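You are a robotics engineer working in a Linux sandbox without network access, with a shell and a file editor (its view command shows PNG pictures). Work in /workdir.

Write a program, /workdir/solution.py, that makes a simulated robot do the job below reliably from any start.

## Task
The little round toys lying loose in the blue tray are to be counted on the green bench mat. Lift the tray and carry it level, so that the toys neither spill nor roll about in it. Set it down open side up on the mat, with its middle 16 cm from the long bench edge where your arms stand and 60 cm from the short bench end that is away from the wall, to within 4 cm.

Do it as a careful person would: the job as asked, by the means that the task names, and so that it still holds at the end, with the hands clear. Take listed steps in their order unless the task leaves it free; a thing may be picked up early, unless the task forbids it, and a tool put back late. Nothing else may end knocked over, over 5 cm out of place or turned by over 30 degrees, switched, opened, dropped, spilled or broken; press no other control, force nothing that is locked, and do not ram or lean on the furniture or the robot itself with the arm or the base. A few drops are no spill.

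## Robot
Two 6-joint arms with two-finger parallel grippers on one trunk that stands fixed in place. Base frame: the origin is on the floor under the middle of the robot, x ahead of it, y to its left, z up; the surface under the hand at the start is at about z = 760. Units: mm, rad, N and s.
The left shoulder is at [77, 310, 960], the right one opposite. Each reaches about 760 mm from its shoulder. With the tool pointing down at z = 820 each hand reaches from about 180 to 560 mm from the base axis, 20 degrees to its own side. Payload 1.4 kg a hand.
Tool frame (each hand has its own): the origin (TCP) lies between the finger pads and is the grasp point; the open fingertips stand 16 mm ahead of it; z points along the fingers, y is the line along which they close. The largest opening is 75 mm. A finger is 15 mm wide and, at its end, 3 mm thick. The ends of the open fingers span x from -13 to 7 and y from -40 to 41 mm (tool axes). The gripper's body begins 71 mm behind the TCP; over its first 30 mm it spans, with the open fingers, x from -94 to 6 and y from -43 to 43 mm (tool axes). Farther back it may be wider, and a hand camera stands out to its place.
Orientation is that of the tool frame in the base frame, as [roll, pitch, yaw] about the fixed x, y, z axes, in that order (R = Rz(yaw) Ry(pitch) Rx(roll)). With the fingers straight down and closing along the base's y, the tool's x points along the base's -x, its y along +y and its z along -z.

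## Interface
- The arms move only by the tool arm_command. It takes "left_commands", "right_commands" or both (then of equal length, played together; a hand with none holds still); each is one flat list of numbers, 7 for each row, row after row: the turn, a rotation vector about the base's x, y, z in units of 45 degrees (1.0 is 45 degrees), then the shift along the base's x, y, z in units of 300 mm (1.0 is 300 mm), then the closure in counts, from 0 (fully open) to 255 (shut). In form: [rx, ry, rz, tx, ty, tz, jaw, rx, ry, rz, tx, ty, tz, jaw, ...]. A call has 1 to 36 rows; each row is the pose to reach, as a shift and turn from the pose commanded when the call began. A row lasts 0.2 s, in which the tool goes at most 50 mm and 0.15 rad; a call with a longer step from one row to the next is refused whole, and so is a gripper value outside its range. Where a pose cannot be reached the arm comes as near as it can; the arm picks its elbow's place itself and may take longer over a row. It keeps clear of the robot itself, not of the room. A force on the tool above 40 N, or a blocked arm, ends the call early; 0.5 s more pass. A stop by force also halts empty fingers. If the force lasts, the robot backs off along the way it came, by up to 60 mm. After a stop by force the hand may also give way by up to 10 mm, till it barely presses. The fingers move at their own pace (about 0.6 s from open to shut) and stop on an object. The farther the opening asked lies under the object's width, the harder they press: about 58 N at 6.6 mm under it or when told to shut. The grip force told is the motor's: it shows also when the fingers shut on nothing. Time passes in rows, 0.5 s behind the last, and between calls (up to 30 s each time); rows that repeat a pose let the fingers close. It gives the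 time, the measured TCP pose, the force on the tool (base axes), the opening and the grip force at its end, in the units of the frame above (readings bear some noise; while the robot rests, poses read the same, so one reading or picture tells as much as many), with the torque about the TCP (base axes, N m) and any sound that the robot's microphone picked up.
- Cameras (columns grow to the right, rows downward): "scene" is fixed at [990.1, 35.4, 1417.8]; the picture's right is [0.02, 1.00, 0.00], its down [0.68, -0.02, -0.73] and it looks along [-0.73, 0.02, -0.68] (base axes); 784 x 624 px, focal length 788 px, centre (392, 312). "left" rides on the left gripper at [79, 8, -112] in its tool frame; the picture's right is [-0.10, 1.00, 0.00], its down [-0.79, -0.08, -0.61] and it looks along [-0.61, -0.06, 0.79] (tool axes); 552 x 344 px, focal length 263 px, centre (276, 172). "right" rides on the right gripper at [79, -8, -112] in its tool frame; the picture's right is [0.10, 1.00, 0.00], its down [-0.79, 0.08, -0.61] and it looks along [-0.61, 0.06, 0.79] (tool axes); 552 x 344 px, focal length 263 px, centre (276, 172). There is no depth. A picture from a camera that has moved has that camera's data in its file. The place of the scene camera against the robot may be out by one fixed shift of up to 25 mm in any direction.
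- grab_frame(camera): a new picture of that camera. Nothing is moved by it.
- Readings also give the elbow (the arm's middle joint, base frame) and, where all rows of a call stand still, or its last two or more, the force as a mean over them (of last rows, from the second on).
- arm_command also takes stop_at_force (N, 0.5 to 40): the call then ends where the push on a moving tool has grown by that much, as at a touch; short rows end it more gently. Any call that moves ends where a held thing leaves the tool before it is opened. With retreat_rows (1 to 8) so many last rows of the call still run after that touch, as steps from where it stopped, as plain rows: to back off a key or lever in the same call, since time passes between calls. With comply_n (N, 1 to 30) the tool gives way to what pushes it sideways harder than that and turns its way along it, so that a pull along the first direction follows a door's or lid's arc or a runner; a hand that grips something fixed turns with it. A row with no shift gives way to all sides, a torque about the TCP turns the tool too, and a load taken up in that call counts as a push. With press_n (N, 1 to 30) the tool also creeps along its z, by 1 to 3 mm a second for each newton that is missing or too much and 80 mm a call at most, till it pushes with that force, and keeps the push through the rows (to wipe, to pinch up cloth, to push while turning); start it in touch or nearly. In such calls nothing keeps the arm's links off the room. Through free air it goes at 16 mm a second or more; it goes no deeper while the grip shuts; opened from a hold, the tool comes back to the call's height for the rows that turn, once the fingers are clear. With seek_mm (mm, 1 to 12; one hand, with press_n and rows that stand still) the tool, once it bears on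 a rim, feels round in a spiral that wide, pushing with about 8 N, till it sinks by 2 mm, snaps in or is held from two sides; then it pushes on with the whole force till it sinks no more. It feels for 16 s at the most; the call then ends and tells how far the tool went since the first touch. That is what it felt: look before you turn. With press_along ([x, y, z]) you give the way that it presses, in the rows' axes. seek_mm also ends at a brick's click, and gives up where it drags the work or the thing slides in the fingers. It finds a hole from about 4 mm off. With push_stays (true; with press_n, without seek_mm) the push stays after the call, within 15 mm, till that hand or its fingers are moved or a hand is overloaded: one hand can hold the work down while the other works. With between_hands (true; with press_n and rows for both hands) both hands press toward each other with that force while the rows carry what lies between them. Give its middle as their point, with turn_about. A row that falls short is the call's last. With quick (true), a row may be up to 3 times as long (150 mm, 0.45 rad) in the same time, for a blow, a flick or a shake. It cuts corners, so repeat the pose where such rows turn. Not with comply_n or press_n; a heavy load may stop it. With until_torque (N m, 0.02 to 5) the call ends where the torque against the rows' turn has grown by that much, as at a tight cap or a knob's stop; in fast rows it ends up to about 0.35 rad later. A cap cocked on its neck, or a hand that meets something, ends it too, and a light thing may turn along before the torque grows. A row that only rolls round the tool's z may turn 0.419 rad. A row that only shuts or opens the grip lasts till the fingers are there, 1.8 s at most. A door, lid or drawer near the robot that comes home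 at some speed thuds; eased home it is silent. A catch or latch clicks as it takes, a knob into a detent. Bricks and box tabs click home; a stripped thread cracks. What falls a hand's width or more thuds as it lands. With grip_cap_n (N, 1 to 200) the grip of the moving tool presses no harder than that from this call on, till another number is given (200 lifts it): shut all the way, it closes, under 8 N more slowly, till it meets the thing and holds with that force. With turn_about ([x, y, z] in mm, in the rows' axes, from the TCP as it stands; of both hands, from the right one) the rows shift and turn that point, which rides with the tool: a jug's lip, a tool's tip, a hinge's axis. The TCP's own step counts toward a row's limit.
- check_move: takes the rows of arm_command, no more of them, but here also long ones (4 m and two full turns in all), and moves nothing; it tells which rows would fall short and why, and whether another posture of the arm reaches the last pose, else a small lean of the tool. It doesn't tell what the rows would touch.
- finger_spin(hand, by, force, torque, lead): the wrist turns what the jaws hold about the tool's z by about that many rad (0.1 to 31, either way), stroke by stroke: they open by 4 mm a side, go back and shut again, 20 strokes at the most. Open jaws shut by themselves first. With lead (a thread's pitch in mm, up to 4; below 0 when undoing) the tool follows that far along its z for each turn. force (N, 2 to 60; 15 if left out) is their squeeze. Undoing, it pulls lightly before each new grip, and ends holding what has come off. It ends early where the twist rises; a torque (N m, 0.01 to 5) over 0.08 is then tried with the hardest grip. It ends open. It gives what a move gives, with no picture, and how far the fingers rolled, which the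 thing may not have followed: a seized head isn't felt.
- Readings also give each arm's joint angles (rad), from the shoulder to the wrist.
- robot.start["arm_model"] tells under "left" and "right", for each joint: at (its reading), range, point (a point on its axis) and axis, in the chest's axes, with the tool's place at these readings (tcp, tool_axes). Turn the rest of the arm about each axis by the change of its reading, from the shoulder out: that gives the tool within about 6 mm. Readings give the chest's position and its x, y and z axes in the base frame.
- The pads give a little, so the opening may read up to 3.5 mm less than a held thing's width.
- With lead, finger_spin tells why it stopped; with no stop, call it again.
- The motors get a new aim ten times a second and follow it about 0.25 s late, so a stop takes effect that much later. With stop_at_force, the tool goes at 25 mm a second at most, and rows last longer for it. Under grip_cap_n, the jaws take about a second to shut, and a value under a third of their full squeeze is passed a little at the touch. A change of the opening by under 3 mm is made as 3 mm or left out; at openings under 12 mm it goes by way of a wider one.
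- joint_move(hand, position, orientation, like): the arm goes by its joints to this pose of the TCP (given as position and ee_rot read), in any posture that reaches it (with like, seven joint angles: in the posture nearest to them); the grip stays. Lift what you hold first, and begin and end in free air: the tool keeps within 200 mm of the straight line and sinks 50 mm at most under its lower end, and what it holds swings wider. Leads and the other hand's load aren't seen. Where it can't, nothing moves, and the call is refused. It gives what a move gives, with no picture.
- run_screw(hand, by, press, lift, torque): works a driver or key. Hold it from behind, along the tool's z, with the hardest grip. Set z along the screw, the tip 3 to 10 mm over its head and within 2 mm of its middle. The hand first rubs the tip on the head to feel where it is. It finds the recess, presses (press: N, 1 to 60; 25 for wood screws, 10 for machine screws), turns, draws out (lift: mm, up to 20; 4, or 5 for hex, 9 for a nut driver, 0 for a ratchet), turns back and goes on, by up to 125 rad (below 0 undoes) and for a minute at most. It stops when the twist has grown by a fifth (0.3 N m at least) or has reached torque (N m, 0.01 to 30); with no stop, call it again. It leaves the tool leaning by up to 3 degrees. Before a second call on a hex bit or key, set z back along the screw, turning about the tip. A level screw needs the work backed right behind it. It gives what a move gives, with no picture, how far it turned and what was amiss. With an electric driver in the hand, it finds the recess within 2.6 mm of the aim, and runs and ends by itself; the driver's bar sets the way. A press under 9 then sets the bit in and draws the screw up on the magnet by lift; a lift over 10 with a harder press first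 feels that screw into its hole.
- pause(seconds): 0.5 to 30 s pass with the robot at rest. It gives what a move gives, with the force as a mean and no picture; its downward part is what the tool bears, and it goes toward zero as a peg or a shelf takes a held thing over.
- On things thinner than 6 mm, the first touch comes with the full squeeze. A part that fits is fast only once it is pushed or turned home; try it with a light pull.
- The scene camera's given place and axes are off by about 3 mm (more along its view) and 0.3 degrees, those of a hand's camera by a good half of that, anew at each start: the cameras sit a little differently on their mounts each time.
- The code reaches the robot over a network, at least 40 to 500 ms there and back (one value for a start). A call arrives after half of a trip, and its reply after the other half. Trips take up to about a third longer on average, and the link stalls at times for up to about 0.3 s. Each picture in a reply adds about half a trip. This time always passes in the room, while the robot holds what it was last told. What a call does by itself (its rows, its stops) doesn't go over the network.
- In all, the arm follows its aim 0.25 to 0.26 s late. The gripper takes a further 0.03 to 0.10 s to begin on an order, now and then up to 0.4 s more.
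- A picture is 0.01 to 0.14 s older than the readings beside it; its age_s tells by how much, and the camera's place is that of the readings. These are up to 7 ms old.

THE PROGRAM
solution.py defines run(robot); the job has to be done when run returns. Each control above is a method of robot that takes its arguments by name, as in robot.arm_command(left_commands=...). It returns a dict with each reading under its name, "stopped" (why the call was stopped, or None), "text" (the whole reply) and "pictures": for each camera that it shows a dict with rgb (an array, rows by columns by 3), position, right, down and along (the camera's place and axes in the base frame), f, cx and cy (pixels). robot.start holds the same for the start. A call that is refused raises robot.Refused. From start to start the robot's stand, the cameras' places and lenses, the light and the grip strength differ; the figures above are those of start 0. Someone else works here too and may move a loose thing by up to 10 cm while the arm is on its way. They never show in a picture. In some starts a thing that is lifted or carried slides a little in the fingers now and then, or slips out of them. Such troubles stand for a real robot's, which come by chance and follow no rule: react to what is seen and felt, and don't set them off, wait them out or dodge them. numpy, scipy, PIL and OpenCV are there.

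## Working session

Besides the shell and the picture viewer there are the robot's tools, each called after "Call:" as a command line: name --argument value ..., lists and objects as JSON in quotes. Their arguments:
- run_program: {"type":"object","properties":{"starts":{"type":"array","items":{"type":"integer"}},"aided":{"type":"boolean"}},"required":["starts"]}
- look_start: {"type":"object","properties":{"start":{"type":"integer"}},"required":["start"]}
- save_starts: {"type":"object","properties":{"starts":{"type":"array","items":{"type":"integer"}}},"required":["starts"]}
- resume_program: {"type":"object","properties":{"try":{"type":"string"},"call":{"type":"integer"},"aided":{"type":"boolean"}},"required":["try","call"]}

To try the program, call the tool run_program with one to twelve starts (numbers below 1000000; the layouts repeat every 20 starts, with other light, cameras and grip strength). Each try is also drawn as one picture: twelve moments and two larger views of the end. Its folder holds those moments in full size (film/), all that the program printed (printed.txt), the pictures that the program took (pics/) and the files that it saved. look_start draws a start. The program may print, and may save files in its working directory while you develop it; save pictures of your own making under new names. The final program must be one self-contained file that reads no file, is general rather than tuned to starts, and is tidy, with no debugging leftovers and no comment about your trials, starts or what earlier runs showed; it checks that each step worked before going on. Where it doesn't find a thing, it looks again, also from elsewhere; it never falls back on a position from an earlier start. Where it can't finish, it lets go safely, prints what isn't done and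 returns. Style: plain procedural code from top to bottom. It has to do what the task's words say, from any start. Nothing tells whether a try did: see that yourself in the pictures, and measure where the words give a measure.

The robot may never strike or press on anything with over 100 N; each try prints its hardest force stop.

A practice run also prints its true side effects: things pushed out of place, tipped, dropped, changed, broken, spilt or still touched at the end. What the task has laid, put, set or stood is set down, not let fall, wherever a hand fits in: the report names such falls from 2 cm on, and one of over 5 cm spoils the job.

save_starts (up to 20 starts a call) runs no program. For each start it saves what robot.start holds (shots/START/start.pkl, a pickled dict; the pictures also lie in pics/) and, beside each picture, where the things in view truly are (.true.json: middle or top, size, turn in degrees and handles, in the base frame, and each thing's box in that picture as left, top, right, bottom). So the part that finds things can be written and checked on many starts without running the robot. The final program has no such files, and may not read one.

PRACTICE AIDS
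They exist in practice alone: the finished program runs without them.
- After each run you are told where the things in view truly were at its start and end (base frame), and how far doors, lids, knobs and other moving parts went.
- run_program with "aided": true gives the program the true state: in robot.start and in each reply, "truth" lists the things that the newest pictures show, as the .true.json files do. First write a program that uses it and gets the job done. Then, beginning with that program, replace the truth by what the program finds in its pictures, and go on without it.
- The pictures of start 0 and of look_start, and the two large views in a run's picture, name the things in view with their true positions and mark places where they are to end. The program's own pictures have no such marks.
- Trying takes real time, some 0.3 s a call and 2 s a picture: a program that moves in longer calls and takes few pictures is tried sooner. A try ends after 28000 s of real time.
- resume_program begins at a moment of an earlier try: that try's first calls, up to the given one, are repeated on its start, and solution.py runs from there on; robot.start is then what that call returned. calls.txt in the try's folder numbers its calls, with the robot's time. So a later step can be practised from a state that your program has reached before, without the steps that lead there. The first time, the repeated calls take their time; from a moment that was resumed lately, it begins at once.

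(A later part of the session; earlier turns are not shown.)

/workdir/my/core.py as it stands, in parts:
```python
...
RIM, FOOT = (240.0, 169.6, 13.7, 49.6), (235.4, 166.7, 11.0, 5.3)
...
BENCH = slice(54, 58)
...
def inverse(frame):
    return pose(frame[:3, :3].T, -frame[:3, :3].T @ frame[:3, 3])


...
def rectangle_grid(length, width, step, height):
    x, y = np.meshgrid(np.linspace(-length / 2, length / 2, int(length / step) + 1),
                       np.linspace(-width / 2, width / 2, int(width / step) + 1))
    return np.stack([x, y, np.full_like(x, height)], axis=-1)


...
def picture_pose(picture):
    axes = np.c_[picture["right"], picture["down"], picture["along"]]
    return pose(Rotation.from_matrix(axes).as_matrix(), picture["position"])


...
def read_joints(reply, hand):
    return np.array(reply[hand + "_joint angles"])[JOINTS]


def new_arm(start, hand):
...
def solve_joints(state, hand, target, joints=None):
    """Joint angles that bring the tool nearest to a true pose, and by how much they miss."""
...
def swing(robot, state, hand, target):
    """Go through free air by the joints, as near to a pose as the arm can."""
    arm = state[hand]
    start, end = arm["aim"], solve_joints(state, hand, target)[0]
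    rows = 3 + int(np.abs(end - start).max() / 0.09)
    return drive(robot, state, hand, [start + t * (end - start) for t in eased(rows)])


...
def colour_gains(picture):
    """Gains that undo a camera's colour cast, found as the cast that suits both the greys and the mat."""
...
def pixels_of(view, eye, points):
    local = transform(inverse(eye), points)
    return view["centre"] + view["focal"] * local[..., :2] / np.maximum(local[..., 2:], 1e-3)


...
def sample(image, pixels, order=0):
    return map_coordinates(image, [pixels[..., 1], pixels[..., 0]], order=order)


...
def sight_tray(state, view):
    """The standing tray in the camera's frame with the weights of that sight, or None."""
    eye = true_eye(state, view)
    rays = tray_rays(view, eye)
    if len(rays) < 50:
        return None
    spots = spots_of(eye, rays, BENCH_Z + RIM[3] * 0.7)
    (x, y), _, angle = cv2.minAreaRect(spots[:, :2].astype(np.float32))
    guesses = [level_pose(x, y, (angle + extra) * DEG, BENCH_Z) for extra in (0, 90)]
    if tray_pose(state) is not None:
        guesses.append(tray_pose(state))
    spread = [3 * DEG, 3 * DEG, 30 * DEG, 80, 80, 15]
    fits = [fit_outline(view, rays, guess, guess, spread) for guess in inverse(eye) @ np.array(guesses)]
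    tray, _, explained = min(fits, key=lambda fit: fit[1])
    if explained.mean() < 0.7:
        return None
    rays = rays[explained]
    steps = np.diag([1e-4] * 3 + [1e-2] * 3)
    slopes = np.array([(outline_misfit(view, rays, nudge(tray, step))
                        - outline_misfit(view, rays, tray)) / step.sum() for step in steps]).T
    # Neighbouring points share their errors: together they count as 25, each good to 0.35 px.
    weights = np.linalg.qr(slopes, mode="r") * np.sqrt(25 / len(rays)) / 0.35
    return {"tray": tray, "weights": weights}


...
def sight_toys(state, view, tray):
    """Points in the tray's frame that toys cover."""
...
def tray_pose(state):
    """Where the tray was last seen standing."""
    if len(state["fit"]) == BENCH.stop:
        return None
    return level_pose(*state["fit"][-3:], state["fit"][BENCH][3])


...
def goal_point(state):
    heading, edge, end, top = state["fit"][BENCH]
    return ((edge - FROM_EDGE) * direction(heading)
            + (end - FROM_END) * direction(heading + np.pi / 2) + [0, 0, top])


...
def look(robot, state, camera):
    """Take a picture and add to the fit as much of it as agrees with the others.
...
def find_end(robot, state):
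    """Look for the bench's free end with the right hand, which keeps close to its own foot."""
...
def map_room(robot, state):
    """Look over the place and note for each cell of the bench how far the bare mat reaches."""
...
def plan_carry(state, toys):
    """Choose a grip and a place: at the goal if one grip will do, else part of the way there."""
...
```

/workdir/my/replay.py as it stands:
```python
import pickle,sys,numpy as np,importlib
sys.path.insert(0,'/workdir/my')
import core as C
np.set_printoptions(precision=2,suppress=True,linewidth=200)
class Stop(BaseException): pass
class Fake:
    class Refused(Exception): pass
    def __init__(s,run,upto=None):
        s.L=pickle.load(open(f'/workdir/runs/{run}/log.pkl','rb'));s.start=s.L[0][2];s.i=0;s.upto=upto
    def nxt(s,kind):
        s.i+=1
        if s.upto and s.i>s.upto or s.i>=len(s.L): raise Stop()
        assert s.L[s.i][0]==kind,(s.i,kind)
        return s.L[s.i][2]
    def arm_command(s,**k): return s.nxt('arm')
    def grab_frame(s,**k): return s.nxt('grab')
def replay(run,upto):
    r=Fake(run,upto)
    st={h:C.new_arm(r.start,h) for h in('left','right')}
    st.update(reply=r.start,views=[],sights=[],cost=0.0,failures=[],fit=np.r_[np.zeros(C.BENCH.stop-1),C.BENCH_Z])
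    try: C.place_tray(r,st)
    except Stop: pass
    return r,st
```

Call:
run_program --starts '[265,269]' --aided true

```text
start 265: the program ran to its end; ended at 204 s after 119 calls; force stops 0; side effects: none; picture: runs/024_start265/film.png
truly, at the start (base frame, mm): parts tray middle [601.0, 134.0, 785.0], turned -45.0 degrees; light pen plug middle [309.0, -308.0, 767.0], turned -45.0 degrees; light pen middle [270.0, -404.0, 767.0], turned -135.0 degrees; television mains cord middle [364.0, -466.0, 791.0]; phono plug middle [453.0, -425.0, 765.0], turned 74.0 degrees
truly, at the end (base frame, mm): parts tray middle [559.0, 99.0, 785.0], turned -45.0 degrees; bench top [559.0, -276.0, 760.0], turned -135.0 degrees; light pen cord middle [136.0, -499.0, 763.0]; toy blob middle [548.0, 138.0, 777.0], turned -135.0 degrees; toy blob middle [571.0, 59.0, 777.0], turned -135.0 degrees; light pen middle [270.0, -404.0, 767.0], turned -135.0 degrees; television down key middle [166.0, -759.0, 1004.0], slid to -0.0 (shut 0.0, open 2.0); television up key middle [166.0, -760.0, 1027.0], slid to -0.0 (shut 0.0, open 2.0); television remote aspect key middle [275.0, -579.0, 779.0], slid to -0.0 (shut 0.0, open 1.0); television remote left key middle [266.0, -593.0, 779.0], slid to -0.0 (shut 0.0, open 1.0); television remote seven key middle [292.0, -550.0, 779.0], slid to -0.0 (shut 0.0, open 1.0); television remote quieter key middle [258.0, -606.0, 779.0], slid to -0.0 (shut 0.0, open 1.0); television remote menu key middle [249.0, -624.0, 779.0], slid to -0.0 (shut 0.0, open 1.0); television remote up key middle [287.0, -587.0, 779.0], slid to -0.0 (shut 0.0, open 1.0); television remote zero key middle [298.0, -569.0, 779.0],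 slid to -0.0 (shut 0.0, open 1.0); television remote eight key middle [305.0, -557.0, 779.0], slid to -0.0 (shut 0.0, open 1.0)
truly, parts that move: console reset button slides from 0 (shut) to 3 (open) mm: -0 at the start, -0 to -0 on the way, -0 at the end; television remote power key slides from 0 (shut) to 1 (open) mm: -0 at the start, -0 to -0 on the way, -0 at the end; television remote one key slides from 0 (shut) to 1 (open) mm: -0 at the start, -0 to -0 on the way, -0 at the end; television remote source key slides from 0 (shut) to 1 (open) mm: -0 at the start, -0 to -0 on the way, -0 at the end; meter mode key slides from 0 (shut) to 1 (open) mm: -0 at the start, -0 to -0 on the way, -0 at the end; meter reset key slides from 0 (shut) to 1 (open) mm: -0 at the start, -0 to -0 on the way, -0 at the end; television volume up key slides from 0 (shut) to 2 (open) mm: -0 at the start, -0 to -0 on the way, -0 at the end; television down key slides from 0 (shut) to 2 (open) mm: -0 at the start, -0 to -0 on the way, -0 at the end
Looking again with the hands alone, because of a forced test.
The tray slipped out of the fingers.
The tray slid in the fingers and is set down for a new grip.
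Not done: the tray has not been set down at its place, because the left hand cannot reach a wall of the tray.

start 269: the program ran to its end; ended at 190 s after 97 calls; force stops 0; side effects: none; picture: runs/024_start269/film.png
truly, at the start (base frame, mm): parts tray middle [566.0, 170.0, 785.0], turned -45.0 degrees; bench top [523.0, -240.0, 760.0], turned -135.0 degrees; light pen plug middle [274.0, -272.0, 767.0], turned -45.0 degrees; toy blob middle [552.0, 212.0, 777.0], turned -135.0 degrees; toy blob middle [580.0, 127.0, 777.0], turned -135.0 degrees; television plug middle [605.0, -143.0, 857.0], turned -123.0 degrees; light pen middle [234.0, -368.0, 767.0], turned -135.0 degrees; power meter middle [624.0, -113.0, 809.0], turned -123.0 degrees; phono plug middle [418.0, -389.0, 765.0], turned 74.0 degrees; television mains cord middle [329.0, -431.0, 791.0]; console reset button middle [508.0, -402.0, 831.0], slid to -0.0 (shut 0.0, open 3.0); console power switch middle [540.0, -403.0, 832.0], slid to 12.0 (shut 0.0, open 12.0); power adapter middle [673.0, -31.0, 811.0], turned -123.0 degrees; gamepad plug middle [627.0, -296.0, 791.0], turned 179.0 degrees; power board middle [685.0, -19.0, 777.0], turned -123.0 degrees; game cartridge middle [580.0, -441.0, 828.0], turned 179.0 degrees
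truly, at the end (base frame, mm): parts tray middle [300.0, -82.0, 785.0], turned -84.0 degrees; bench top [523.0, -240.0, 760.0], turned -135.0 degrees; light pen cord middle [100.0, -464.0, 763.0]; toy blob middle [316.0, -39.0, 777.0], turned -175.0 degrees; television down key middle [130.0, -723.0, 1004.0], slid to -0.0 (shut 0.0, open 2.0); television up key middle [130.0, -725.0, 1027.0], slid to -0.0 (shut 0.0, open 2.0); toy blob middle [283.0, -123.0, 777.0], turned -174.0 degrees; television remote aspect key middle [239.0, -543.0, 779.0], slid to -0.0 (shut 0.0, open 1.0); television remote left key middle [231.0, -557.0, 779.0], slid to -0.0 (shut 0.0, open 1.0); television remote quieter key middle [223.0, -571.0, 779.0], slid to -0.0 (shut 0.0, open 1.0); television remote menu key middle [214.0, -589.0, 779.0], slid to -0.0 (shut 0.0, open 1.0); television remote up key middle [252.0, -551.0, 779.0], slid to -0.0 (shut 0.0, open 1.0); light pen middle [234.0, -368.0, 767.0], turned -135.0 degrees; television remote zero key middle [262.0, -534.0, 779.0], slid to -0.0 (shut 0.0, open 1.0); television remote down key middle [235.0, -579.0, 779.0], slid to -0.0 (shut 0.0, open 1.0); television remote middle [258.0, -541.0, 769.0], turned -31.0 degrees
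truly, parts that move: console reset button slides from 0 (shut) to 3 (open) mm: -0 at the start, -0 to -0 on the way, -0 at the end; console power switch slides from 0 (shut) to 12 (open) mm: 12 at the start, 12 to 12 on the way, 12 at the end; meter reset key slides from 0 (shut) to 1 (open) mm: -0 at the start, -0 to -0 on the way, -0 at the end; meter mode key slides from 0 (shut) to 1 (open) mm: -0 at the start, -0 to -0 on the way, -0 at the end; power board switch turns from -12 (shut) to 12 (open) degrees: 12 at the start, 12 to 12 on the way, 12 at the end; television up key slides from 0 (shut) to 2 (open) mm: -0 at the start, -0 to -0 on the way, -0 at the end; television remote aspect key slides from 0 (shut) to 1 (open) mm: -0 at the start, -0 to -0 on the way, -0 at the end; television remote left key slides from 0 (shut) to 1 (open) mm: -0 at the start, -0 to -0 on the way, -0 at the end
Looking again with the hands alone, because of a forced test.
Done: the tray stands 17 mm from its place and the hands are clear.
```

```bash
cd /workdir && cat my/dbg.py >> solution.py && python3 -c "import solution"
```

```text
(no output)
```

Call:
run_program --starts '[265]' --aided true

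```text
start 265: the program ran to its end; ended at 250 s after 166 calls; force stops 0; side effects: none; picture: runs/025_start265/film.png
truly, at the start (base frame, mm): parts tray middle [601.0, 134.0, 785.0], turned -45.0 degrees; light pen plug middle [309.0, -308.0, 767.0], turned -45.0 degrees; light pen middle [270.0, -404.0, 767.0], turned -135.0 degrees; television mains cord middle [364.0, -466.0, 791.0]; phono plug middle [453.0, -425.0, 765.0], turned 74.0 degrees
truly, at the end (base frame, mm): parts tray middle [326.0, -126.0, 785.0], turned -54.0 degrees; bench top [559.0, -276.0, 760.0], turned -135.0 degrees; light pen cord middle [136.0, -499.0, 763.0]; toy blob middle [320.0, -86.0, 777.0], turned -144.0 degrees; toy blob middle [333.0, -167.0, 777.0], turned -143.0 degrees; television down key middle [166.0, -759.0, 1004.0], slid to -0.0 (shut 0.0, open 2.0); light pen middle [270.0, -404.0, 767.0], turned -135.0 degrees; television up key middle [166.0, -760.0, 1027.0], slid to -0.0 (shut 0.0, open 2.0); television remote aspect key middle [275.0, -579.0, 779.0], slid to -0.0 (shut 0.0, open 1.0); television remote left key middle [266.0, -593.0, 779.0], slid to -0.0 (shut 0.0, open 1.0); television remote quieter key middle [258.0, -606.0, 779.0], slid to -0.0 (shut 0.0, open 1.0); television remote seven key middle [292.0, -550.0, 779.0], slid to -0.0 (shut 0.0, open 1.0); television remote menu key middle [249.0, -624.0, 779.0], slid to -0.0 (shut 0.0, open 1.0); television remote up key middle [287.0, -587.0, 779.0], slid to -0.0 (shut 0.0, open 1.0); television remote zero key middle [298.0, -569.0, 779.0], slid to -0.0 (shut 0.0, open 1.0); television remote down key middle [271.0, -614.0, 779.0], slid to -0.0 (shut 0.0, open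 1.0)
truly, parts that move: console reset button slides from 0 (shut) to 3 (open) mm: -0 at the start, -0 to -0 on the way, -0 at the end; television remote power key slides from 0 (shut) to 1 (open) mm: -0 at the start, -0 to -0 on the way, -0 at the end; television remote one key slides from 0 (shut) to 1 (open) mm: -0 at the start, -0 to -0 on the way, -0 at the end; television remote source key slides from 0 (shut) to 1 (open) mm: -0 at the start, -0 to -0 on the way, -0 at the end; meter mode key slides from 0 (shut) to 1 (open) mm: -0 at the start, -0 to -0 on the way, -0 at the end; meter reset key slides from 0 (shut) to 1 (open) mm: -0 at the start, -0 to -0 on the way, -0 at the end; television volume up key slides from 0 (shut) to 2 (open) mm: -0 at the start, -0 to -0 on the way, -0 at the end; television down key slides from 0 (shut) to 2 (open) mm: -0 at the start, -0 to -0 on the way, -0 at the end
Looking again with the hands alone, because of a forced test.
The tray slid in the fingers and is set down for a new grip.
The tray slid in the fingers and is set down for a new grip.
Done: the tray stands 6 mm from its place and the hands are clear.
```

```bash
cd /workdir && cat > my/rebuild.py <<'E'
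import pickle,sys,json,glob,numpy as np,cv2
sys.path.insert(0,'/workdir/my')
import core as C
np.set_printoptions(precision=1,suppress=True,linewidth=200)
run,s=sys.argv[1],sys.argv[2]
S=pickle.load(open(f'shots/{s}/start.pkl','rb'))
st={h:C.new_arm(S,h) for h in('left','right')}
st['gains']={c:C.colour_gains(p) for c,p in S['pictures'].items()}
def reset(): st.update(views=[],sights=[],cost=0.0,fit=np.r_[np.zeros(C.BENCH.stop-1),C.BENCH_Z])
reset();st.update(reply=dict(S),failures=[])
class R:
    def grab_frame(s,camera): return {'pictures':{camera:s.p}}
r=R();last={h:st[h]['aim'] for h in('left','right')}
fs=sorted(glob.glob(f'runs/{run}/pics/*.png'))[3:]
def load(f):
    cam=f.split('_')[-1][:-4]
    p=json.load(open(f[:-4]+'.json'));p['rgb']=cv2.imread(f)[...,::-1].copy();r.p=p
    if cam!='scene':
        z=dict(st);z['fit']=np.zeros_like(st['fit'])
        last[cam],m=C.solve_joints(z,cam,C.picture_pose(p)@C.inverse(st[cam]['camera']),last[cam])
        st['reply'][cam+'_joint angles']=np.insert(last[cam],2,0)
    return cam,p
if __name__=='__main__':
    for f in fs:
        cam,p=load(f)
        if cam=='left' and p['position'][2]<1020: continue
        if f[-13:].strip('/')[:3] in sys.argv[3:]: reset()
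        n=len(st['sights']);v=C.look(r,st,cam);x=st['sights'][-1] if len(st['sights'])>n else {}
        T=C.tray_pose(st)
        print(f[-13:],np.array(p['position']),[k for k in('tray','edge','end') if k in x],x.get('spot'),'%.0f'%st['cost'],T[:2,3],'%.1f'%np.degrees(st['fit'][-1]))
        if cam=='left' and v['shows_tray']: toys=C.sight_toys(st,v,T)
    pickle.dump((st,toys),open('my/st.pkl','wb'))
E
python3 my/rebuild.py 024_start265 265 | cut -c1-110; ls runs/024_start265/pics/*.png | wc -l
```

```text
001_scene.png [ 949.3  373.2 1364.5] ['tray'] 58 4 [621.9 128.7] 45.3
003_right.png [ 217.8 -303.2 1101.5] ['tray', 'edge'] 58 13 [597.  143.3] 45.1
006_right.png [ 221.6 -176.7 1100.1] ['tray', 'edge'] 58 19 [597.8 144.5] 45.1
008_right.png [ 242.3 -243.1 1117.6] ['tray', 'edge'] 58 21 [598.1 143.5] 45.0
/011_left.png [ 302.2  158.7 1096.7] ['tray', 'edge'] 58 26 [598.6 142.8] 44.9
/013_left.png [ 323.8  414.1 1063. ] ['tray'] 58 30 [599.1 143.8] 44.8
/016_left.png [ 249.8  324.7 1097.6] ['tray', 'edge'] 58 32 [599.1 143.5] 44.9
020_right.png [ 134.3 -401.5 1098.6] ['end'] None 32 [599.1 143.6] 44.9
022_right.png [  96.9 -435.  1037.8] ['end'] None 33 [599.1 143.6] 44.9
024_right.png [  96.5 -438.6 1104.3] ['end'] None 33 [599.1 143.6] 44.9
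/028_left.png [ 301.4  160.4 1099.1] ['tray'] 58 36 [598.6 143.5] 44.9
031_right.png [ 217.9 -303.2 1100.5] [] None 36 [598.6 143.5] 44.9
033_right.png [ 224.1 -176.7 1100.9] ['tray', 'edge'] 58 38 [598.7 143.6] 44.9
036_right.png [ 242.7 -244.8 1117.6] ['tray', 'edge'] 58 39 [598.5 143.4] 44.9
/038_left.png [ 295.2  150.5 1101.9] ['tray', 'edge'] 58 46 [598.2 143.6] 44.9
/041_left.png [ 324.4  415.5 1062.1] ['tray'] 58 48 [598.3 143.7] 44.9
/043_left.png [ 251.8  326.  1100.5] ['tray', 'edge'] 58 50 [598.3 143.7] 44.9
047_right.png [ 135.  -403.8 1098.6] ['end'] None 49 [598.3 143.7] 44.9
050_right.png [  97.  -433.7 1037.6] ['end'] None 50 [598.3 143.7] 44.9
052_right.png [  98.7 -440.3 1107. ] ['end'] None 50 [598.3 143.7] 44.9
/056_left.png [ 369.8  225.9 1070.9] ['tray'] 58 54 [598.2 143.7] 44.9
059_right.png [ 195.  -401.5 1088.1] ['edge'] None 56 [597.9 144.1] 44.9
061_right.png [ 195.1 -405.2 1091.4] ['edge'] None 96 [597.9 143.5] 44.9
/100_left.png [ 330.9  190.8 1069.9] ['tray'] 61 98 [558.3 103.4] 44.7
103_right.png [ 187.4 -179.1 1142. ] [] None 98 [558.3 103.4] 44.7
105_right.png [ 193.7 -181.3 1187.5] [] None 98 [558.3 103.4] 44.7
/136_left.png [ 335.7  203.8 1071.7] ['tray'] 61 105 [556.9 104.6] 44.6
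138_right.png [ 188.7 -178.4 1142.1] ['tray'] 64 105 [ 385.3 -373.4] 88.8
140_right.png [ 194.8 -181.6 1189.5] [] None 105 [ 385.3 -373.4] 88.8
53
```

```bash
cd /workdir && python3 - <<'E'
import cv2,glob,numpy as np,json
ims=[cv2.imread(f'runs/024_start265/pics/{n}_right.png') for n in('059','138')]
cv2.imwrite('my/v.png',np.hstack(ims))
for run in('016_start107','017_start4014','017_start6016','023_start214','025_start265'):
    fs=sorted(glob.glob(f'runs/{run}/pics/*right.json'))
    print(run,[tuple(round(x) for x in json.load(open(f))['position']) for f in fs[-4:]])
E
python3 - <<'E'
import sys,pickle,numpy as np
sys.path.insert(0,'/workdir/my')
import core as C
np.set_printoptions(precision=2,suppress=True,linewidth=200)
st,toys=pickle.load(open('/workdir/my/st.pkl','rb'))
a=st['right'];print(a['limits'],a['at'],a['first_joints'])
def swing(robot,state,hand,target):
    j,m=C.solve_joints(state,hand,target);j2,m2=C.solve_joints(state,hand,target,state[hand]['first_joints']);print(j,'%.0f'%m,'|',j2,'%.0f'%m2);state[hand]['aim']=j
C.swing=swing;C.look=lambda *a:None
st['sights']=[]
try: C.find_end(None,st)
except C.CannotFinish: pass
print()
C.map_room(None,st);C.map_room(None,st)
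E
```

```text
016_start107 [(183, -392, 1088), (191, -392, 1089), (151, -364, 1088), (191, -390, 1089)]
017_start4014 [(189, -395, 1094), (188, -395, 1095), (160, -370, 1092), (189, -394, 1095)]
017_start6016 [(192, -394, 1093), (193, -394, 1094), (161, -370, 1090), (193, -394, 1094)]
023_start214 [(128, -312, 1093), (189, -394, 1094), (128, -248, 1103), (194, -394, 1092)]
025_start265 [(189, -181, 1141), (196, -184, 1190), (189, -180, 1141), (196, -183, 1189)]
[[-2.58 -1.54  0.03 -1.54  0.03 -2.06]
 [ 3.02  2.06  3.05  1.54  3.11  2.06]] [0.69 0.14 1.49 1.5  1.56 0.69] [0.69 0.14 1.49 1.5  1.56 0.69]
[-0.61 -0.38  1.98  1.29  1.55  0.05] 0 | [-0.61 -0.38  1.98  1.29  1.55  0.05] 0
[-1.5  -0.33  1.99  1.29  1.62  0.64] 0 | [-1.5  -0.33  1.99  1.29  1.62  0.64] 0
[-1.8  -0.24  2.19  1.04  1.58  0.61] 0 | [-1.8  -0.24  2.19  1.04  1.58  0.61] 0
[-1.87 -0.26  1.94  1.31  1.59  0.71] 0 | [-1.87 -0.26  1.94  1.31  1.59  0.71] 0
[-1.57 -0.46  2.03  1.21  1.8   0.71] 0 | [-1.57 -0.46  2.03  1.21  1.8   0.71] 0
[-1.48 -0.69  2.2   1.01  1.83  0.4 ] 0 | [-1.48 -0.69  2.2   1.01  1.83  0.4 ] 0
[-0.61 -0.38  1.98  1.29  1.55  0.05] 0 | [-0.61 -0.38  1.98  1.29  1.55  0.05] 0

[-0.03 -0.47  2.06  1.37  1.31 -1.17] 0 | [-0.03 -0.47  2.06  1.37  1.31 -1.17] 0
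[-0.19 -0.49  1.97  1.43  1.03 -1.31] 0 | [-0.19 -0.49  1.97  1.43  1.03 -1.31] 0
[-1.5  -0.33  1.99  1.29  1.62  0.64] 0 | [-1.5  -0.33  1.99  1.29  1.62  0.64] 0
[ 0.   -0.83  2.22  1.51  1.46  2.03] 626 | [-0.03 -0.47  2.06  1.37  1.31 -1.17] 0
[-0.05 -0.82  2.12  1.51  1.29  2.03] 626 | [-0.19 -0.49  1.97  1.43  1.03 -1.31] 0
[-1.5  -0.33  1.99  1.29  1.62  0.64] 0 | [-1.5  -0.33  1.99  1.29  1.62  0.64] 0
```

View /workdir/my/v.png

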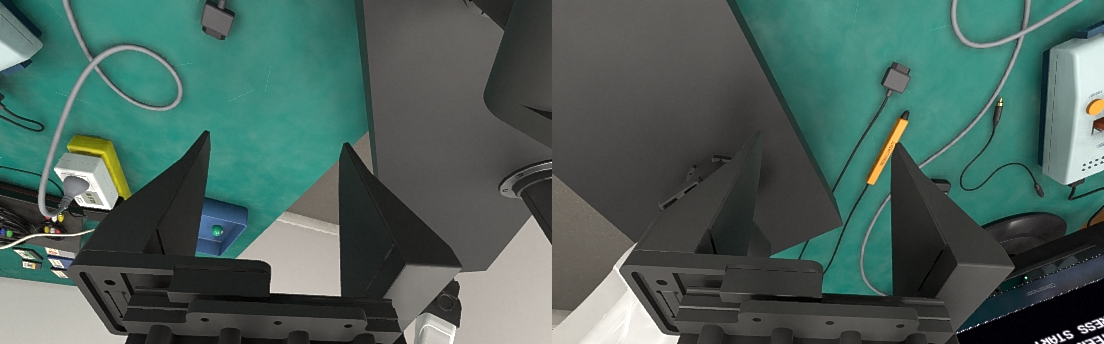

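```bash
cd /workdir && cp my/core.py my/core_v2.py && python3 - <<'E'
p='my/core.py'
s=open(p).read()
def rep(a,b):
    global s
    assert s.count(a)==1,a
    s=s.replace(a,b)
rep('''    start, end = arm["aim"], solve_joints(state, hand, target)[0]
    rows''','''    start = arm["aim"]
    # The wrist may have to turn the long way round, which only the first posture leads to.
    end, _ = min((solve_joints(state, hand, target, joints) for joints in (arm["first_joints"], start)),
                 key=lambda solution: round(solution[1]))
    rows''')
rep('''    if explained.mean() < 0.7:
        return None
    rays = rays[explained]
''','''    opening = pixels_of(view, inverse(tray), rectangle_grid(*RIM[:2], 12, RIM[3]))
    if explained.mean() < 0.7 or sample(view["blue"], opening).mean() < 0.35:
        return None
    rays = rays[explained]
''')
open(p,'w').write(s)
E
cat > my/share.py <<'E'
import sys,glob,numpy as np,types,pickle,os
sys.path.insert(0,'/workdir/my')
from replay import Fake,Stop
from multiprocessing import Pool
src=open('/workdir/my/core.py').read().replace('''    if explained.mean() < 0.7 or sample(view["blue"], opening).mean() < 0.35:''','''    if explained.mean() >= 0.7: SH.append((view["camera"],sample(view["blue"], opening).mean(),*(eye@tray)[:2,3]))
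    if explained.mean() < 0.7:''')
C=types.ModuleType('c');C.SH=[];exec(src,C.__dict__)
def one(run):
    C.SH.clear();r=Fake(run)
    st={h:C.new_arm(r.start,h) for h in('left','right')}
    st['gains']={c:C.colour_gains(p) for c,p in r.start['pictures'].items()}
    st.update(reply=r.start,views=[],sights=[],cost=0.0,failures=[],fit=np.r_[np.zeros(C.BENCH.stop-1),C.BENCH_Z])
    class R:
        def grab_frame(s,camera): return s.rep
    q=R()
    for kind,k,rep in r.L[1:]:
        if kind=='arm': st['reply']=rep
        elif k['camera']!='left' or rep['pictures']['left']['position'][2]>1020:
            q.rep=rep;C.look(q,st,k['camera'])
    return list(C.SH)
if __name__=='__main__':
    runs=[p.split('/')[-2] for p in sorted(glob.glob('/workdir/runs/0[12][345]_*/log.pkl'))]
    with Pool(2) as P: X=sum(P.map(one,runs),[])
    for c in('scene','left','right'):
        v=np.sort([x[1] for x in X if x[0]==c]);print(c,len(v),v[:14].round(2))
    print([(x[0],round(x[1],2),round(x[2]),round(x[3])) for x in X if x[1]<.35])
E
python3 my/share.py | sed 's/np.float64//g'; python3 my/rebuild.py 024_start265 265 | cut -c1-110 | tail -4
python3 - <<'E'
import sys,pickle,numpy as np
sys.path.insert(0,'/workdir/my')
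import core as C
st,toys=pickle.load(open('/workdir/my/st.pkl','rb'))
def drive(robot,state,hand,path): state[hand]['aim']=path[-1];print(hand,path[-1].round(2),len(path))
C.drive=drive;C.look=lambda *a:None
C.map_room(None,st);C.map_room(None,st)
g,p=C.plan_carry(st,toys);print(g[:3,3],p[:3,3],C.goal_point(st))
E
```

```text
scene 19 [0.69 0.79 0.83 0.86 0.87 0.88 0.88 0.9  0.91 0.92 0.92 0.92 0.92 0.92]
left 109 [0.9  0.9  0.9  0.9  0.9  0.91 0.91 0.91 0.91 0.91 0.91 0.91 0.91 0.91]
right 86 [0.57 0.58 0.58 0.58 0.59 0.59 0.59 0.6  0.6  0.63 0.64 0.66 0.66 0.66]
[]
105_right.png [ 193.7 -181.3 1187.5] [] None 98 [558.3 103.4] 44.7
/136_left.png [ 335.7  203.8 1071.7] ['tray'] 61 105 [556.9 104.6] 44.6
138_right.png [ 188.7 -178.4 1142.1] [] None 105 [556.9 104.6] 44.6
140_right.png [ 194.8 -181.6 1189.5] [] None 105 [556.9 104.6] 44.6
right [-0.03 -0.47  2.06  1.37  1.31 -1.17] 23
right [-0.19 -0.49  1.97  1.43  1.03 -1.31] 6
right [-1.5  -0.33  1.99  1.29  1.62  0.64] 24
right [-0.03 -0.47  2.06  1.37  1.31 -1.17] 23
right [-0.19 -0.49  1.97  1.43  1.03 -1.31] 6
right [-1.5  -0.33  1.99  1.29  1.62  0.64] 24
[1.52101132e-14 8.28000000e+01 2.50000000e+01] [ 326.63732981 -118.79685239  760.68554739] [ 322.63732981 -118.79685239  760.68554739]
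```

```bash
cd /workdir && cat my/core.py my/dbg.py > solution.py && python3 -c "import solution"
```

```text
(no output)
```

Call:
run_program --starts '[265,214,107,4014]' --aided true

```text
start 265: the program ran to its end; ended at 115 s after 75 calls; force stops 0; side effects: none; picture: runs/026_start265/film.png
truly, at the start (base frame, mm): parts tray middle [601.0, 134.0, 785.0], turned -45.0 degrees; light pen plug middle [309.0, -308.0, 767.0], turned -45.0 degrees; light pen middle [270.0, -404.0, 767.0], turned -135.0 degrees; television mains cord middle [364.0, -466.0, 791.0]; phono plug middle [453.0, -425.0, 765.0], turned 74.0 degrees
truly, at the end (base frame, mm): parts tray middle [325.0, -128.0, 785.0], turned -53.0 degrees; bench top [559.0, -276.0, 760.0], turned -135.0 degrees; light pen cord middle [136.0, -499.0, 763.0]; toy blob middle [317.0, -83.0, 777.0], turned -143.0 degrees; toy blob middle [332.0, -170.0, 777.0], turned -143.0 degrees; light pen middle [270.0, -404.0, 767.0], turned -135.0 degrees; television volume up key middle [166.0, -757.0, 980.0], slid to -0.0 (shut 0.0, open 2.0); television down key middle [166.0, -759.0, 1004.0], slid to -0.0 (shut 0.0, open 2.0); television remote aspect key middle [275.0, -579.0, 779.0], slid to -0.0 (shut 0.0, open 1.0); television remote left key middle [266.0, -593.0, 779.0], slid to -0.0 (shut 0.0, open 1.0); television remote seven key middle [292.0, -550.0, 779.0], slid to -0.0 (shut 0.0, open 1.0); television remote quieter key middle [258.0, -606.0, 779.0], slid to -0.0 (shut 0.0, open 1.0); television remote menu key middle [249.0, -624.0, 779.0], slid to -0.0 (shut 0.0, open 1.0); television remote up key middle [287.0, -587.0, 779.0], slid to -0.0 (shut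 0.0, open 1.0); television remote zero key middle [298.0, -569.0, 779.0], slid to -0.0 (shut 0.0, open 1.0); television remote eight key middle [305.0, -557.0, 779.0], slid to -0.0 (shut 0.0, open 1.0)
truly, parts that move: console reset button slides from 0 (shut) to 3 (open) mm: -0 at the start, -0 to -0 on the way, -0 at the end; television remote power key slides from 0 (shut) to 1 (open) mm: -0 at the start, -0 to -0 on the way, -0 at the end; television remote one key slides from 0 (shut) to 1 (open) mm: -0 at the start, -0 to -0 on the way, -0 at the end; television remote source key slides from 0 (shut) to 1 (open) mm: -0 at the start, -0 to -0 on the way, -0 at the end; meter mode key slides from 0 (shut) to 1 (open) mm: -0 at the start, -0 to -0 on the way, -0 at the end; meter reset key slides from 0 (shut) to 1 (open) mm: -0 at the start, -0 to -0 on the way, -0 at the end; television volume up key slides from 0 (shut) to 2 (open) mm: -0 at the start, -0 to -0 on the way, -0 at the end; television down key slides from 0 (shut) to 2 (open) mm: -0 at the start, -0 to -0 on the way, -0 at the end
Done: the tray stands 5 mm from its place and the hands are clear.

start 214: the program ran to its end; ended at 175 s after 111 calls; force stops 0; side effects: none; picture: runs/026_start214/film.png
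truly, at the start (base frame, mm): parts tray middle [601.0, 134.0, 785.0], turned -45.0 degrees; bench top [559.0, -276.0, 760.0], turned -135.0 degrees; light pen plug middle [309.0, -308.0, 767.0], turned -45.0 degrees; light pen middle [270.0, -404.0, 767.0], turned -135.0 degrees; television plug middle [640.0, -178.0, 857.0], turned -123.0 degrees; television mains cord middle [364.0, -466.0, 791.0]; phono plug middle [453.0, -425.0, 765.0], turned 74.0 degrees; power meter middle [660.0, -148.0, 809.0], turned -123.0 degrees; meter reset key middle [680.0, -153.0, 840.0], slid to -0.0 (shut 0.0, open 1.0); console reset button middle [544.0, -437.0, 831.0], slid to -0.0 (shut 0.0, open 3.0); meter mode key middle [693.0, -133.0, 840.0], slid to -0.0 (shut 0.0, open 1.0); console power switch middle [576.0, -438.0, 832.0], slid to 12.0 (shut 0.0, open 12.0); toy blob middle [615.0, 92.0, 777.0], turned -135.0 degrees; power adapter middle [708.0, -66.0, 811.0], turned -123.0 degrees; gamepad plug middle [663.0, -331.0, 791.0], turned 179.0 degrees; light pen cord middle [136.0, -499.0, 763.0]
truly, at the end (base frame, mm): parts tray middle [327.0, -128.0, 785.0], turned -54.0 degrees; bench top [559.0, -276.0, 760.0], turned -135.0 degrees; toy blob middle [325.0, -97.0, 777.0], turned -144.0 degrees; light pen cord middle [136.0, -499.0, 763.0]; toy blob middle [335.0, -173.0, 777.0], turned -143.0 degrees; light pen middle [270.0, -404.0, 767.0], turned -135.0 degrees; television volume up key middle [166.0, -757.0, 980.0], slid to -0.0 (shut 0.0, open 2.0); television down key middle [166.0, -759.0, 1004.0], slid to -0.0 (shut 0.0, open 2.0); television remote aspect key middle [275.0, -579.0, 779.0], slid to -0.0 (shut 0.0, open 1.0); television remote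 left key middle [266.0, -593.0, 779.0], slid to -0.0 (shut 0.0, open 1.0); television remote seven key middle [292.0, -550.0, 779.0], slid to -0.0 (shut 0.0, open 1.0); television remote quieter key middle [258.0, -606.0, 779.0], slid to -0.0 (shut 0.0, open 1.0); television remote menu key middle [249.0, -624.0, 779.0], slid to -0.0 (shut 0.0, open 1.0); television remote up key middle [287.0, -587.0, 779.0], slid to -0.0 (shut 0.0, open 1.0); television remote zero key middle [298.0, -569.0, 779.0], slid to -0.0 (shut 0.0, open 1.0); television remote eight key middle [305.0, -557.0, 779.0], slid to -0.0 (shut 0.0, open 1.0)
truly, parts that move: meter reset key slides from 0 (shut) to 1 (open) mm: -0 at the start, -0 to -0 on the way, -0 at the end; console reset button slides from 0 (shut) to 3 (open) mm: -0 at the start, -0 to -0 on the way, -0 at the end; meter mode key slides from 0 (shut) to 1 (open) mm: -0 at the start, -0 to -0 on the way, -0 at the end; console power switch slides from 0 (shut) to 12 (open) mm: 12 at the start, 12 to 12 on the way, 12 at the end; television volume up key slides from 0 (shut) to 2 (open) mm: -0 at the start, -0 to -0 on the way, -0 at the end; television down key slides from 0 (shut) to 2 (open) mm: -0 at the start, -0 to -0 on the way, -0 at the end; television remote aspect key slides from 0 (shut) to 1 (open) mm: -0 at the start, -0 to -0 on the way, -0 at the end; television remote left key slides from 0 (shut) to 1 (open) mm: -0 at the start, -0 to -0 on the way, -0 at the end
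The tray slid in the fingers and is set down for a new grip.
Done: the tray stands 3 mm from its place and the hands are clear.

start 107: the program ran to its end; ended at 129 s after 75 calls; force stops 0; side effects: none; picture: runs/026_start107/film.png
truly, at the start (base frame, mm): parts tray middle [566.0, 170.0, 785.0], turned -45.0 degrees; light pen plug middle [274.0, -272.0, 767.0], turned -45.0 degrees; light pen middle [234.0, -368.0, 767.0], turned -135.0 degrees; power meter middle [624.0, -113.0, 809.0], turned -123.0 degrees; toy blob middle [580.0, 127.0, 777.0], turned -135.0 degrees; television mains cord middle [329.0, -431.0, 791.0]; phono plug middle [418.0, -389.0, 765.0], turned 74.0 degrees; power adapter middle [673.0, -31.0, 811.0], turned -123.0 degrees; toy blob middle [552.0, 212.0, 777.0], turned -135.0 degrees; console reset button middle [508.0, -402.0, 831.0], slid to -0.0 (shut 0.0, open 3.0)
truly, at the end (base frame, mm): parts tray middle [306.0, -82.0, 785.0], turned -85.0 degrees; bench top [523.0, -240.0, 760.0], turned -135.0 degrees; light pen cord middle [100.0, -464.0, 763.0]; toy blob middle [323.0, -41.0, 777.0], turned -175.0 degrees; television down key middle [130.0, -723.0, 1004.0], slid to -0.0 (shut 0.0, open 2.0); toy blob middle [290.0, -124.0, 777.0], turned -175.0 degrees; television remote aspect key middle [239.0, -543.0, 779.0], slid to -0.0 (shut 0.0, open 1.0); television remote left key middle [231.0, -557.0, 779.0], slid to -0.0 (shut 0.0, open 1.0); television remote seven key middle [257.0, -514.0, 779.0], slid to -0.0 (shut 0.0, open 1.0); television remote quieter key middle [223.0, -571.0, 779.0], slid to -0.0 (shut 0.0, open 1.0); television remote menu key middle [214.0, -589.0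, 779.0], slid to -0.0 (shut 0.0, open 1.0); light pen middle [234.0, -368.0, 767.0], turned -135.0 degrees; television remote up key middle [252.0, -551.0, 779.0], slid to -0.0 (shut 0.0, open 1.0); television remote zero key middle [262.0, -534.0, 779.0], slid to -0.0 (shut 0.0, open 1.0); television remote eight key middle [269.0, -522.0, 779.0], slid to -0.0 (shut 0.0, open 1.0); television remote down key middle [235.0, -579.0, 779.0], slid to -0.0 (shut 0.0, open 1.0)
truly, parts that move: console reset button slides from 0 (shut) to 3 (open) mm: -0 at the start, -0 to -0 on the way, -0 at the end; console power switch slides from 0 (shut) to 12 (open) mm: 12 at the start, 12 to 12 on the way, 12 at the end; meter reset key slides from 0 (shut) to 1 (open) mm: -0 at the start, -0 to -0 on the way, -0 at the end; meter mode key slides from 0 (shut) to 1 (open) mm: -0 at the start, -0 to -0 on the way, -0 at the end; power board switch turns from -12 (shut) to 12 (open) degrees: 12 at the start, 12 to 12 on the way, 12 at the end; television up key slides from 0 (shut) to 2 (open) mm: -0 at the start, -0 to -0 on the way, -0 at the end; television remote aspect key slides from 0 (shut) to 1 (open) mm: -0 at the start, -0 to -0 on the way, -0 at the end; television remote left key slides from 0 (shut) to 1 (open) mm: -0 at the start, -0 to -0 on the way, -0 at the end
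Done: the tray stands 15 mm from its place and the hands are clear.

start 4014: the program ran to its end; ended at 135 s after 77 calls; force stops 0; side effects: none; picture: runs/026_start4014/film.png
truly, at the start (base frame, mm): parts tray middle [601.0, 134.0, 785.0], turned -45.0 degrees; bench top [559.0, -276.0, 760.0], turned -135.0 degrees; light pen plug middle [309.0, -308.0, 767.0], turned -45.0 degrees; light pen middle [270.0, -404.0, 767.0], turned -135.0 degrees; television plug middle [640.0, -178.0, 857.0], turned -123.0 degrees; television mains cord middle [364.0, -466.0, 791.0]; phono plug middle [453.0, -425.0, 765.0], turned 74.0 degrees; power meter middle [660.0, -148.0, 809.0], turned -123.0 degrees; meter reset key middle [680.0, -153.0, 840.0], slid to -0.0 (shut 0.0, open 1.0); console reset button middle [544.0, -437.0, 831.0], slid to -0.0 (shut 0.0, open 3.0); meter mode key middle [693.0, -133.0, 840.0], slid to -0.0 (shut 0.0, open 1.0); console power switch middle [576.0, -438.0, 832.0], slid to 12.0 (shut 0.0, open 12.0); toy blob middle [615.0, 92.0, 777.0], turned -135.0 degrees; power adapter middle [708.0, -66.0, 811.0], turned -123.0 degrees; gamepad plug middle [663.0, -331.0, 791.0], turned 179.0 degrees
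truly, at the end (base frame, mm): parts tray middle [327.0, -126.0, 785.0], turned -49.0 degrees; bench top [559.0, -276.0, 760.0], turned -135.0 degrees; toy blob middle [316.0, -83.0, 777.0], turned -139.0 degrees; light pen cord middle [136.0, -499.0, 763.0]; toy blob middle [338.0, -169.0, 777.0], turned -139.0 degrees; light pen middle [270.0, -404.0, 767.0], turned -135.0 degrees; television volume up key middle [166.0, -757.0, 980.0], slid to -0.0 (shut 0.0, open 2.0); television down key middle [166.0, -759.0, 1004.0], slid to -0.0 (shut 0.0, open 2.0); television remote aspect key middle [275.0, -579.0, 779.0], slid to -0.0 (shut 0.0, open 1.0); television remote left key middle [266.0, -593.0, 779.0], slid to -0.0 (shut 0.0, open 1.0); television remote seven key middle [292.0, -550.0, 779.0], slid to -0.0 (shut 0.0, open 1.0); television remote quieter key middle [258.0, -606.0, 779.0], slid to -0.0 (shut 0.0, open 1.0); television remote menu key middle [249.0, -624.0, 779.0], slid to -0.0 (shut 0.0, open 1.0); television remote up key middle [287.0, -587.0, 779.0], slid to -0.0 (shut 0.0, open 1.0); television remote zero key middle [298.0, -569.0, 779.0], slid to -0.0 (shut 0.0, open 1.0); television remote eight key middle [305.0, -557.0, 779.0], slid to -0.0 (shut 0.0, open 1.0)
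truly, parts that move: meter reset key slides from 0 (shut) to 1 (open) mm: -0 at the start, -0 to -0 on the way, -0 at the end; console reset button slides from 0 (shut) to 3 (open) mm: -0 at the start, -0 to -0 on the way, -0 at the end; meter mode key slides from 0 (shut) to 1 (open) mm: -0 at the start, -0 to -0 on the way, -0 at the end; console power switch slides from 0 (shut) to 12 (open) mm: 12 at the start, 12 to 12 on the way, 12 at the end; television volume up key slides from 0 (shut) to 2 (open) mm: -0 at the start, -0 to -0 on the way, -0 at the end; television down key slides from 0 (shut) to 2 (open) mm: -0 at the start, -0 to -0 on the way, -0 at the end; television remote aspect key slides from 0 (shut) to 1 (open) mm: -0 at the start, -0 to -0 on the way, -0 at the end; television remote left key slides from 0 (shut) to 1 (open) mm: -0 at the start, -0 to -0 on the way, -0 at the end
Done: the tray stands 4 mm from its place and the hands are clear.
```

```bash
cd /workdir && grep -h "look right\|!!" runs/026_start214/dbg.txt | cut -c1-120 | tail -7; grep -c '!!' runs/026_*/dbg.txt; python3 - <<'E'
import glob,json,pickle,numpy as np,sys
sys.path.insert(0,'my');import core as C
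np.set_printoptions(precision=2,suppress=True,linewidth=200)
print([tuple(round(x) for x in json.load(open(f))['position']) for f in sorted(glob.glob('runs/026_start214/pics/*right.json'))[-4:]])
L=pickle.load(open('runs/026_start214/log.pkl','rb'))
for i,(k,a,r) in enumerate(L):
    if k=='arm' and 'right_commands' in a:
        rows=np.reshape(a['right_commands'],(-1,7));print(i,len(rows),'max turn %.0f'%(45*np.linalg.norm(rows[:,:3],axis=1).max()),C.read_joints(r,'right'))
E
```

```text
16 look right ['end'] None dcost 1.2 tray [598.3 139.  760.3  45.1   0. ] goal [ 319.3 -127.9  760.3] h134.9 cpu0.1 T[60
18 look right ['end'] None dcost 0.8 tray [598.2 139.  760.4  45.1   0. ] goal [ 319.4 -127.8  760.4] h134.9 cpu0.0 T[60
20 look right ['end'] None dcost 0.2 tray [598.2 139.1 760.4  45.1   0. ] goal [ 319.6 -127.5  760.4] h134.9 cpu0.0 T[60
25 look right ['edge'] None dcost 0.7 tray [598.1 139.2 760.4  45.1   0. ] goal [ 320.  -127.4  760.4] h135.0 cpu0.1 T[6
27 look right ['edge'] None dcost 2.5 tray [598.1 139.3 760.4  45.1   0. ] goal [ 321.1 -126.4  760.4] h135.0 cpu0.1 T[6
62 look right ['edge'] None dcost 0.5 tray [561.9 108.3 760.4  44.1   0. ] goal [ 321.2 -126.4  760.4] h135.0 cpu0.1 T[5
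64 look right ['tray', 'edge'] 82 dcost 4.9 tray [562.3 109.5 760.4  44.2   0. ] goal [ 321.4 -125.8  760.4] h135.0 cpu0
runs/026_start107/dbg.txt:0
runs/026_start214/dbg.txt:0
runs/026_start265/dbg.txt:0
runs/026_start4014/dbg.txt:0
[(190, -394, 1092), (191, -394, 1093), (189, -394, 1093), (189, -394, 1094)]
2 18 max turn 89 [ 0.61 -0.67  2.15  0.85  1.59 -0.76]
4 12 max turn 42 [ 0.7  -0.16  1.74  0.9   1.58  0.02]
6 10 max turn 37 [ 0.17 -0.1   1.68  1.05  0.98  0.12]
14 15 max turn 66 [-0.52 -0.37  1.97  1.35  1.6   0.17]
15 19 max turn 85 [-1.42 -0.35  2.01  1.38  1.67  0.76]
17 7 max turn 15 [-1.73 -0.26  2.22  1.12  1.63  0.7 ]
19 7 max turn 11 [-1.8  -0.31  1.98  1.39  1.64  0.81]
21 25 max turn 111 [-0.52 -0.36  1.97  1.35  1.6   0.18]
24 23 max turn 104 [ 0.03 -0.42  2.05  1.39  1.36 -1.07]
26 7 max turn 16 [-0.11 -0.46  1.96  1.43  1.1  -1.18]
28 36 max turn 178 [-1.38 -0.34  2.01  1.37  1.67  0.72]
29 3 max turn 4 [-1.41 -0.34  2.01  1.37  1.68  0.76]
60 36 max turn 179 [ 0.03 -0.42  2.04  1.4   1.36 -1.07]
61 1 max turn 0 [ 0.03 -0.42  2.04  1.4   1.36 -1.07]
63 7 max turn 16 [-0.11 -0.46  1.96  1.44  1.1  -1.17]
65 36 max turn 179 [-1.38 -0.34  2.01  1.38  1.67  0.73]
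66 3 max turn 4 [-1.41 -0.34  2.01  1.37  1.68  0.76]
```

```bash
cd /workdir && cp my/core.py solution.py && python3 -c "import solution" && awk 'length>110{print FNR": "length}' solution.py; grep -c "truth\|pickle\|imwrite\|dbg\|forced" solution.py; md5sum solution.py
```

```text
0
3b0ff54d1398b65ee41c6887b840f58a  solution.py
```

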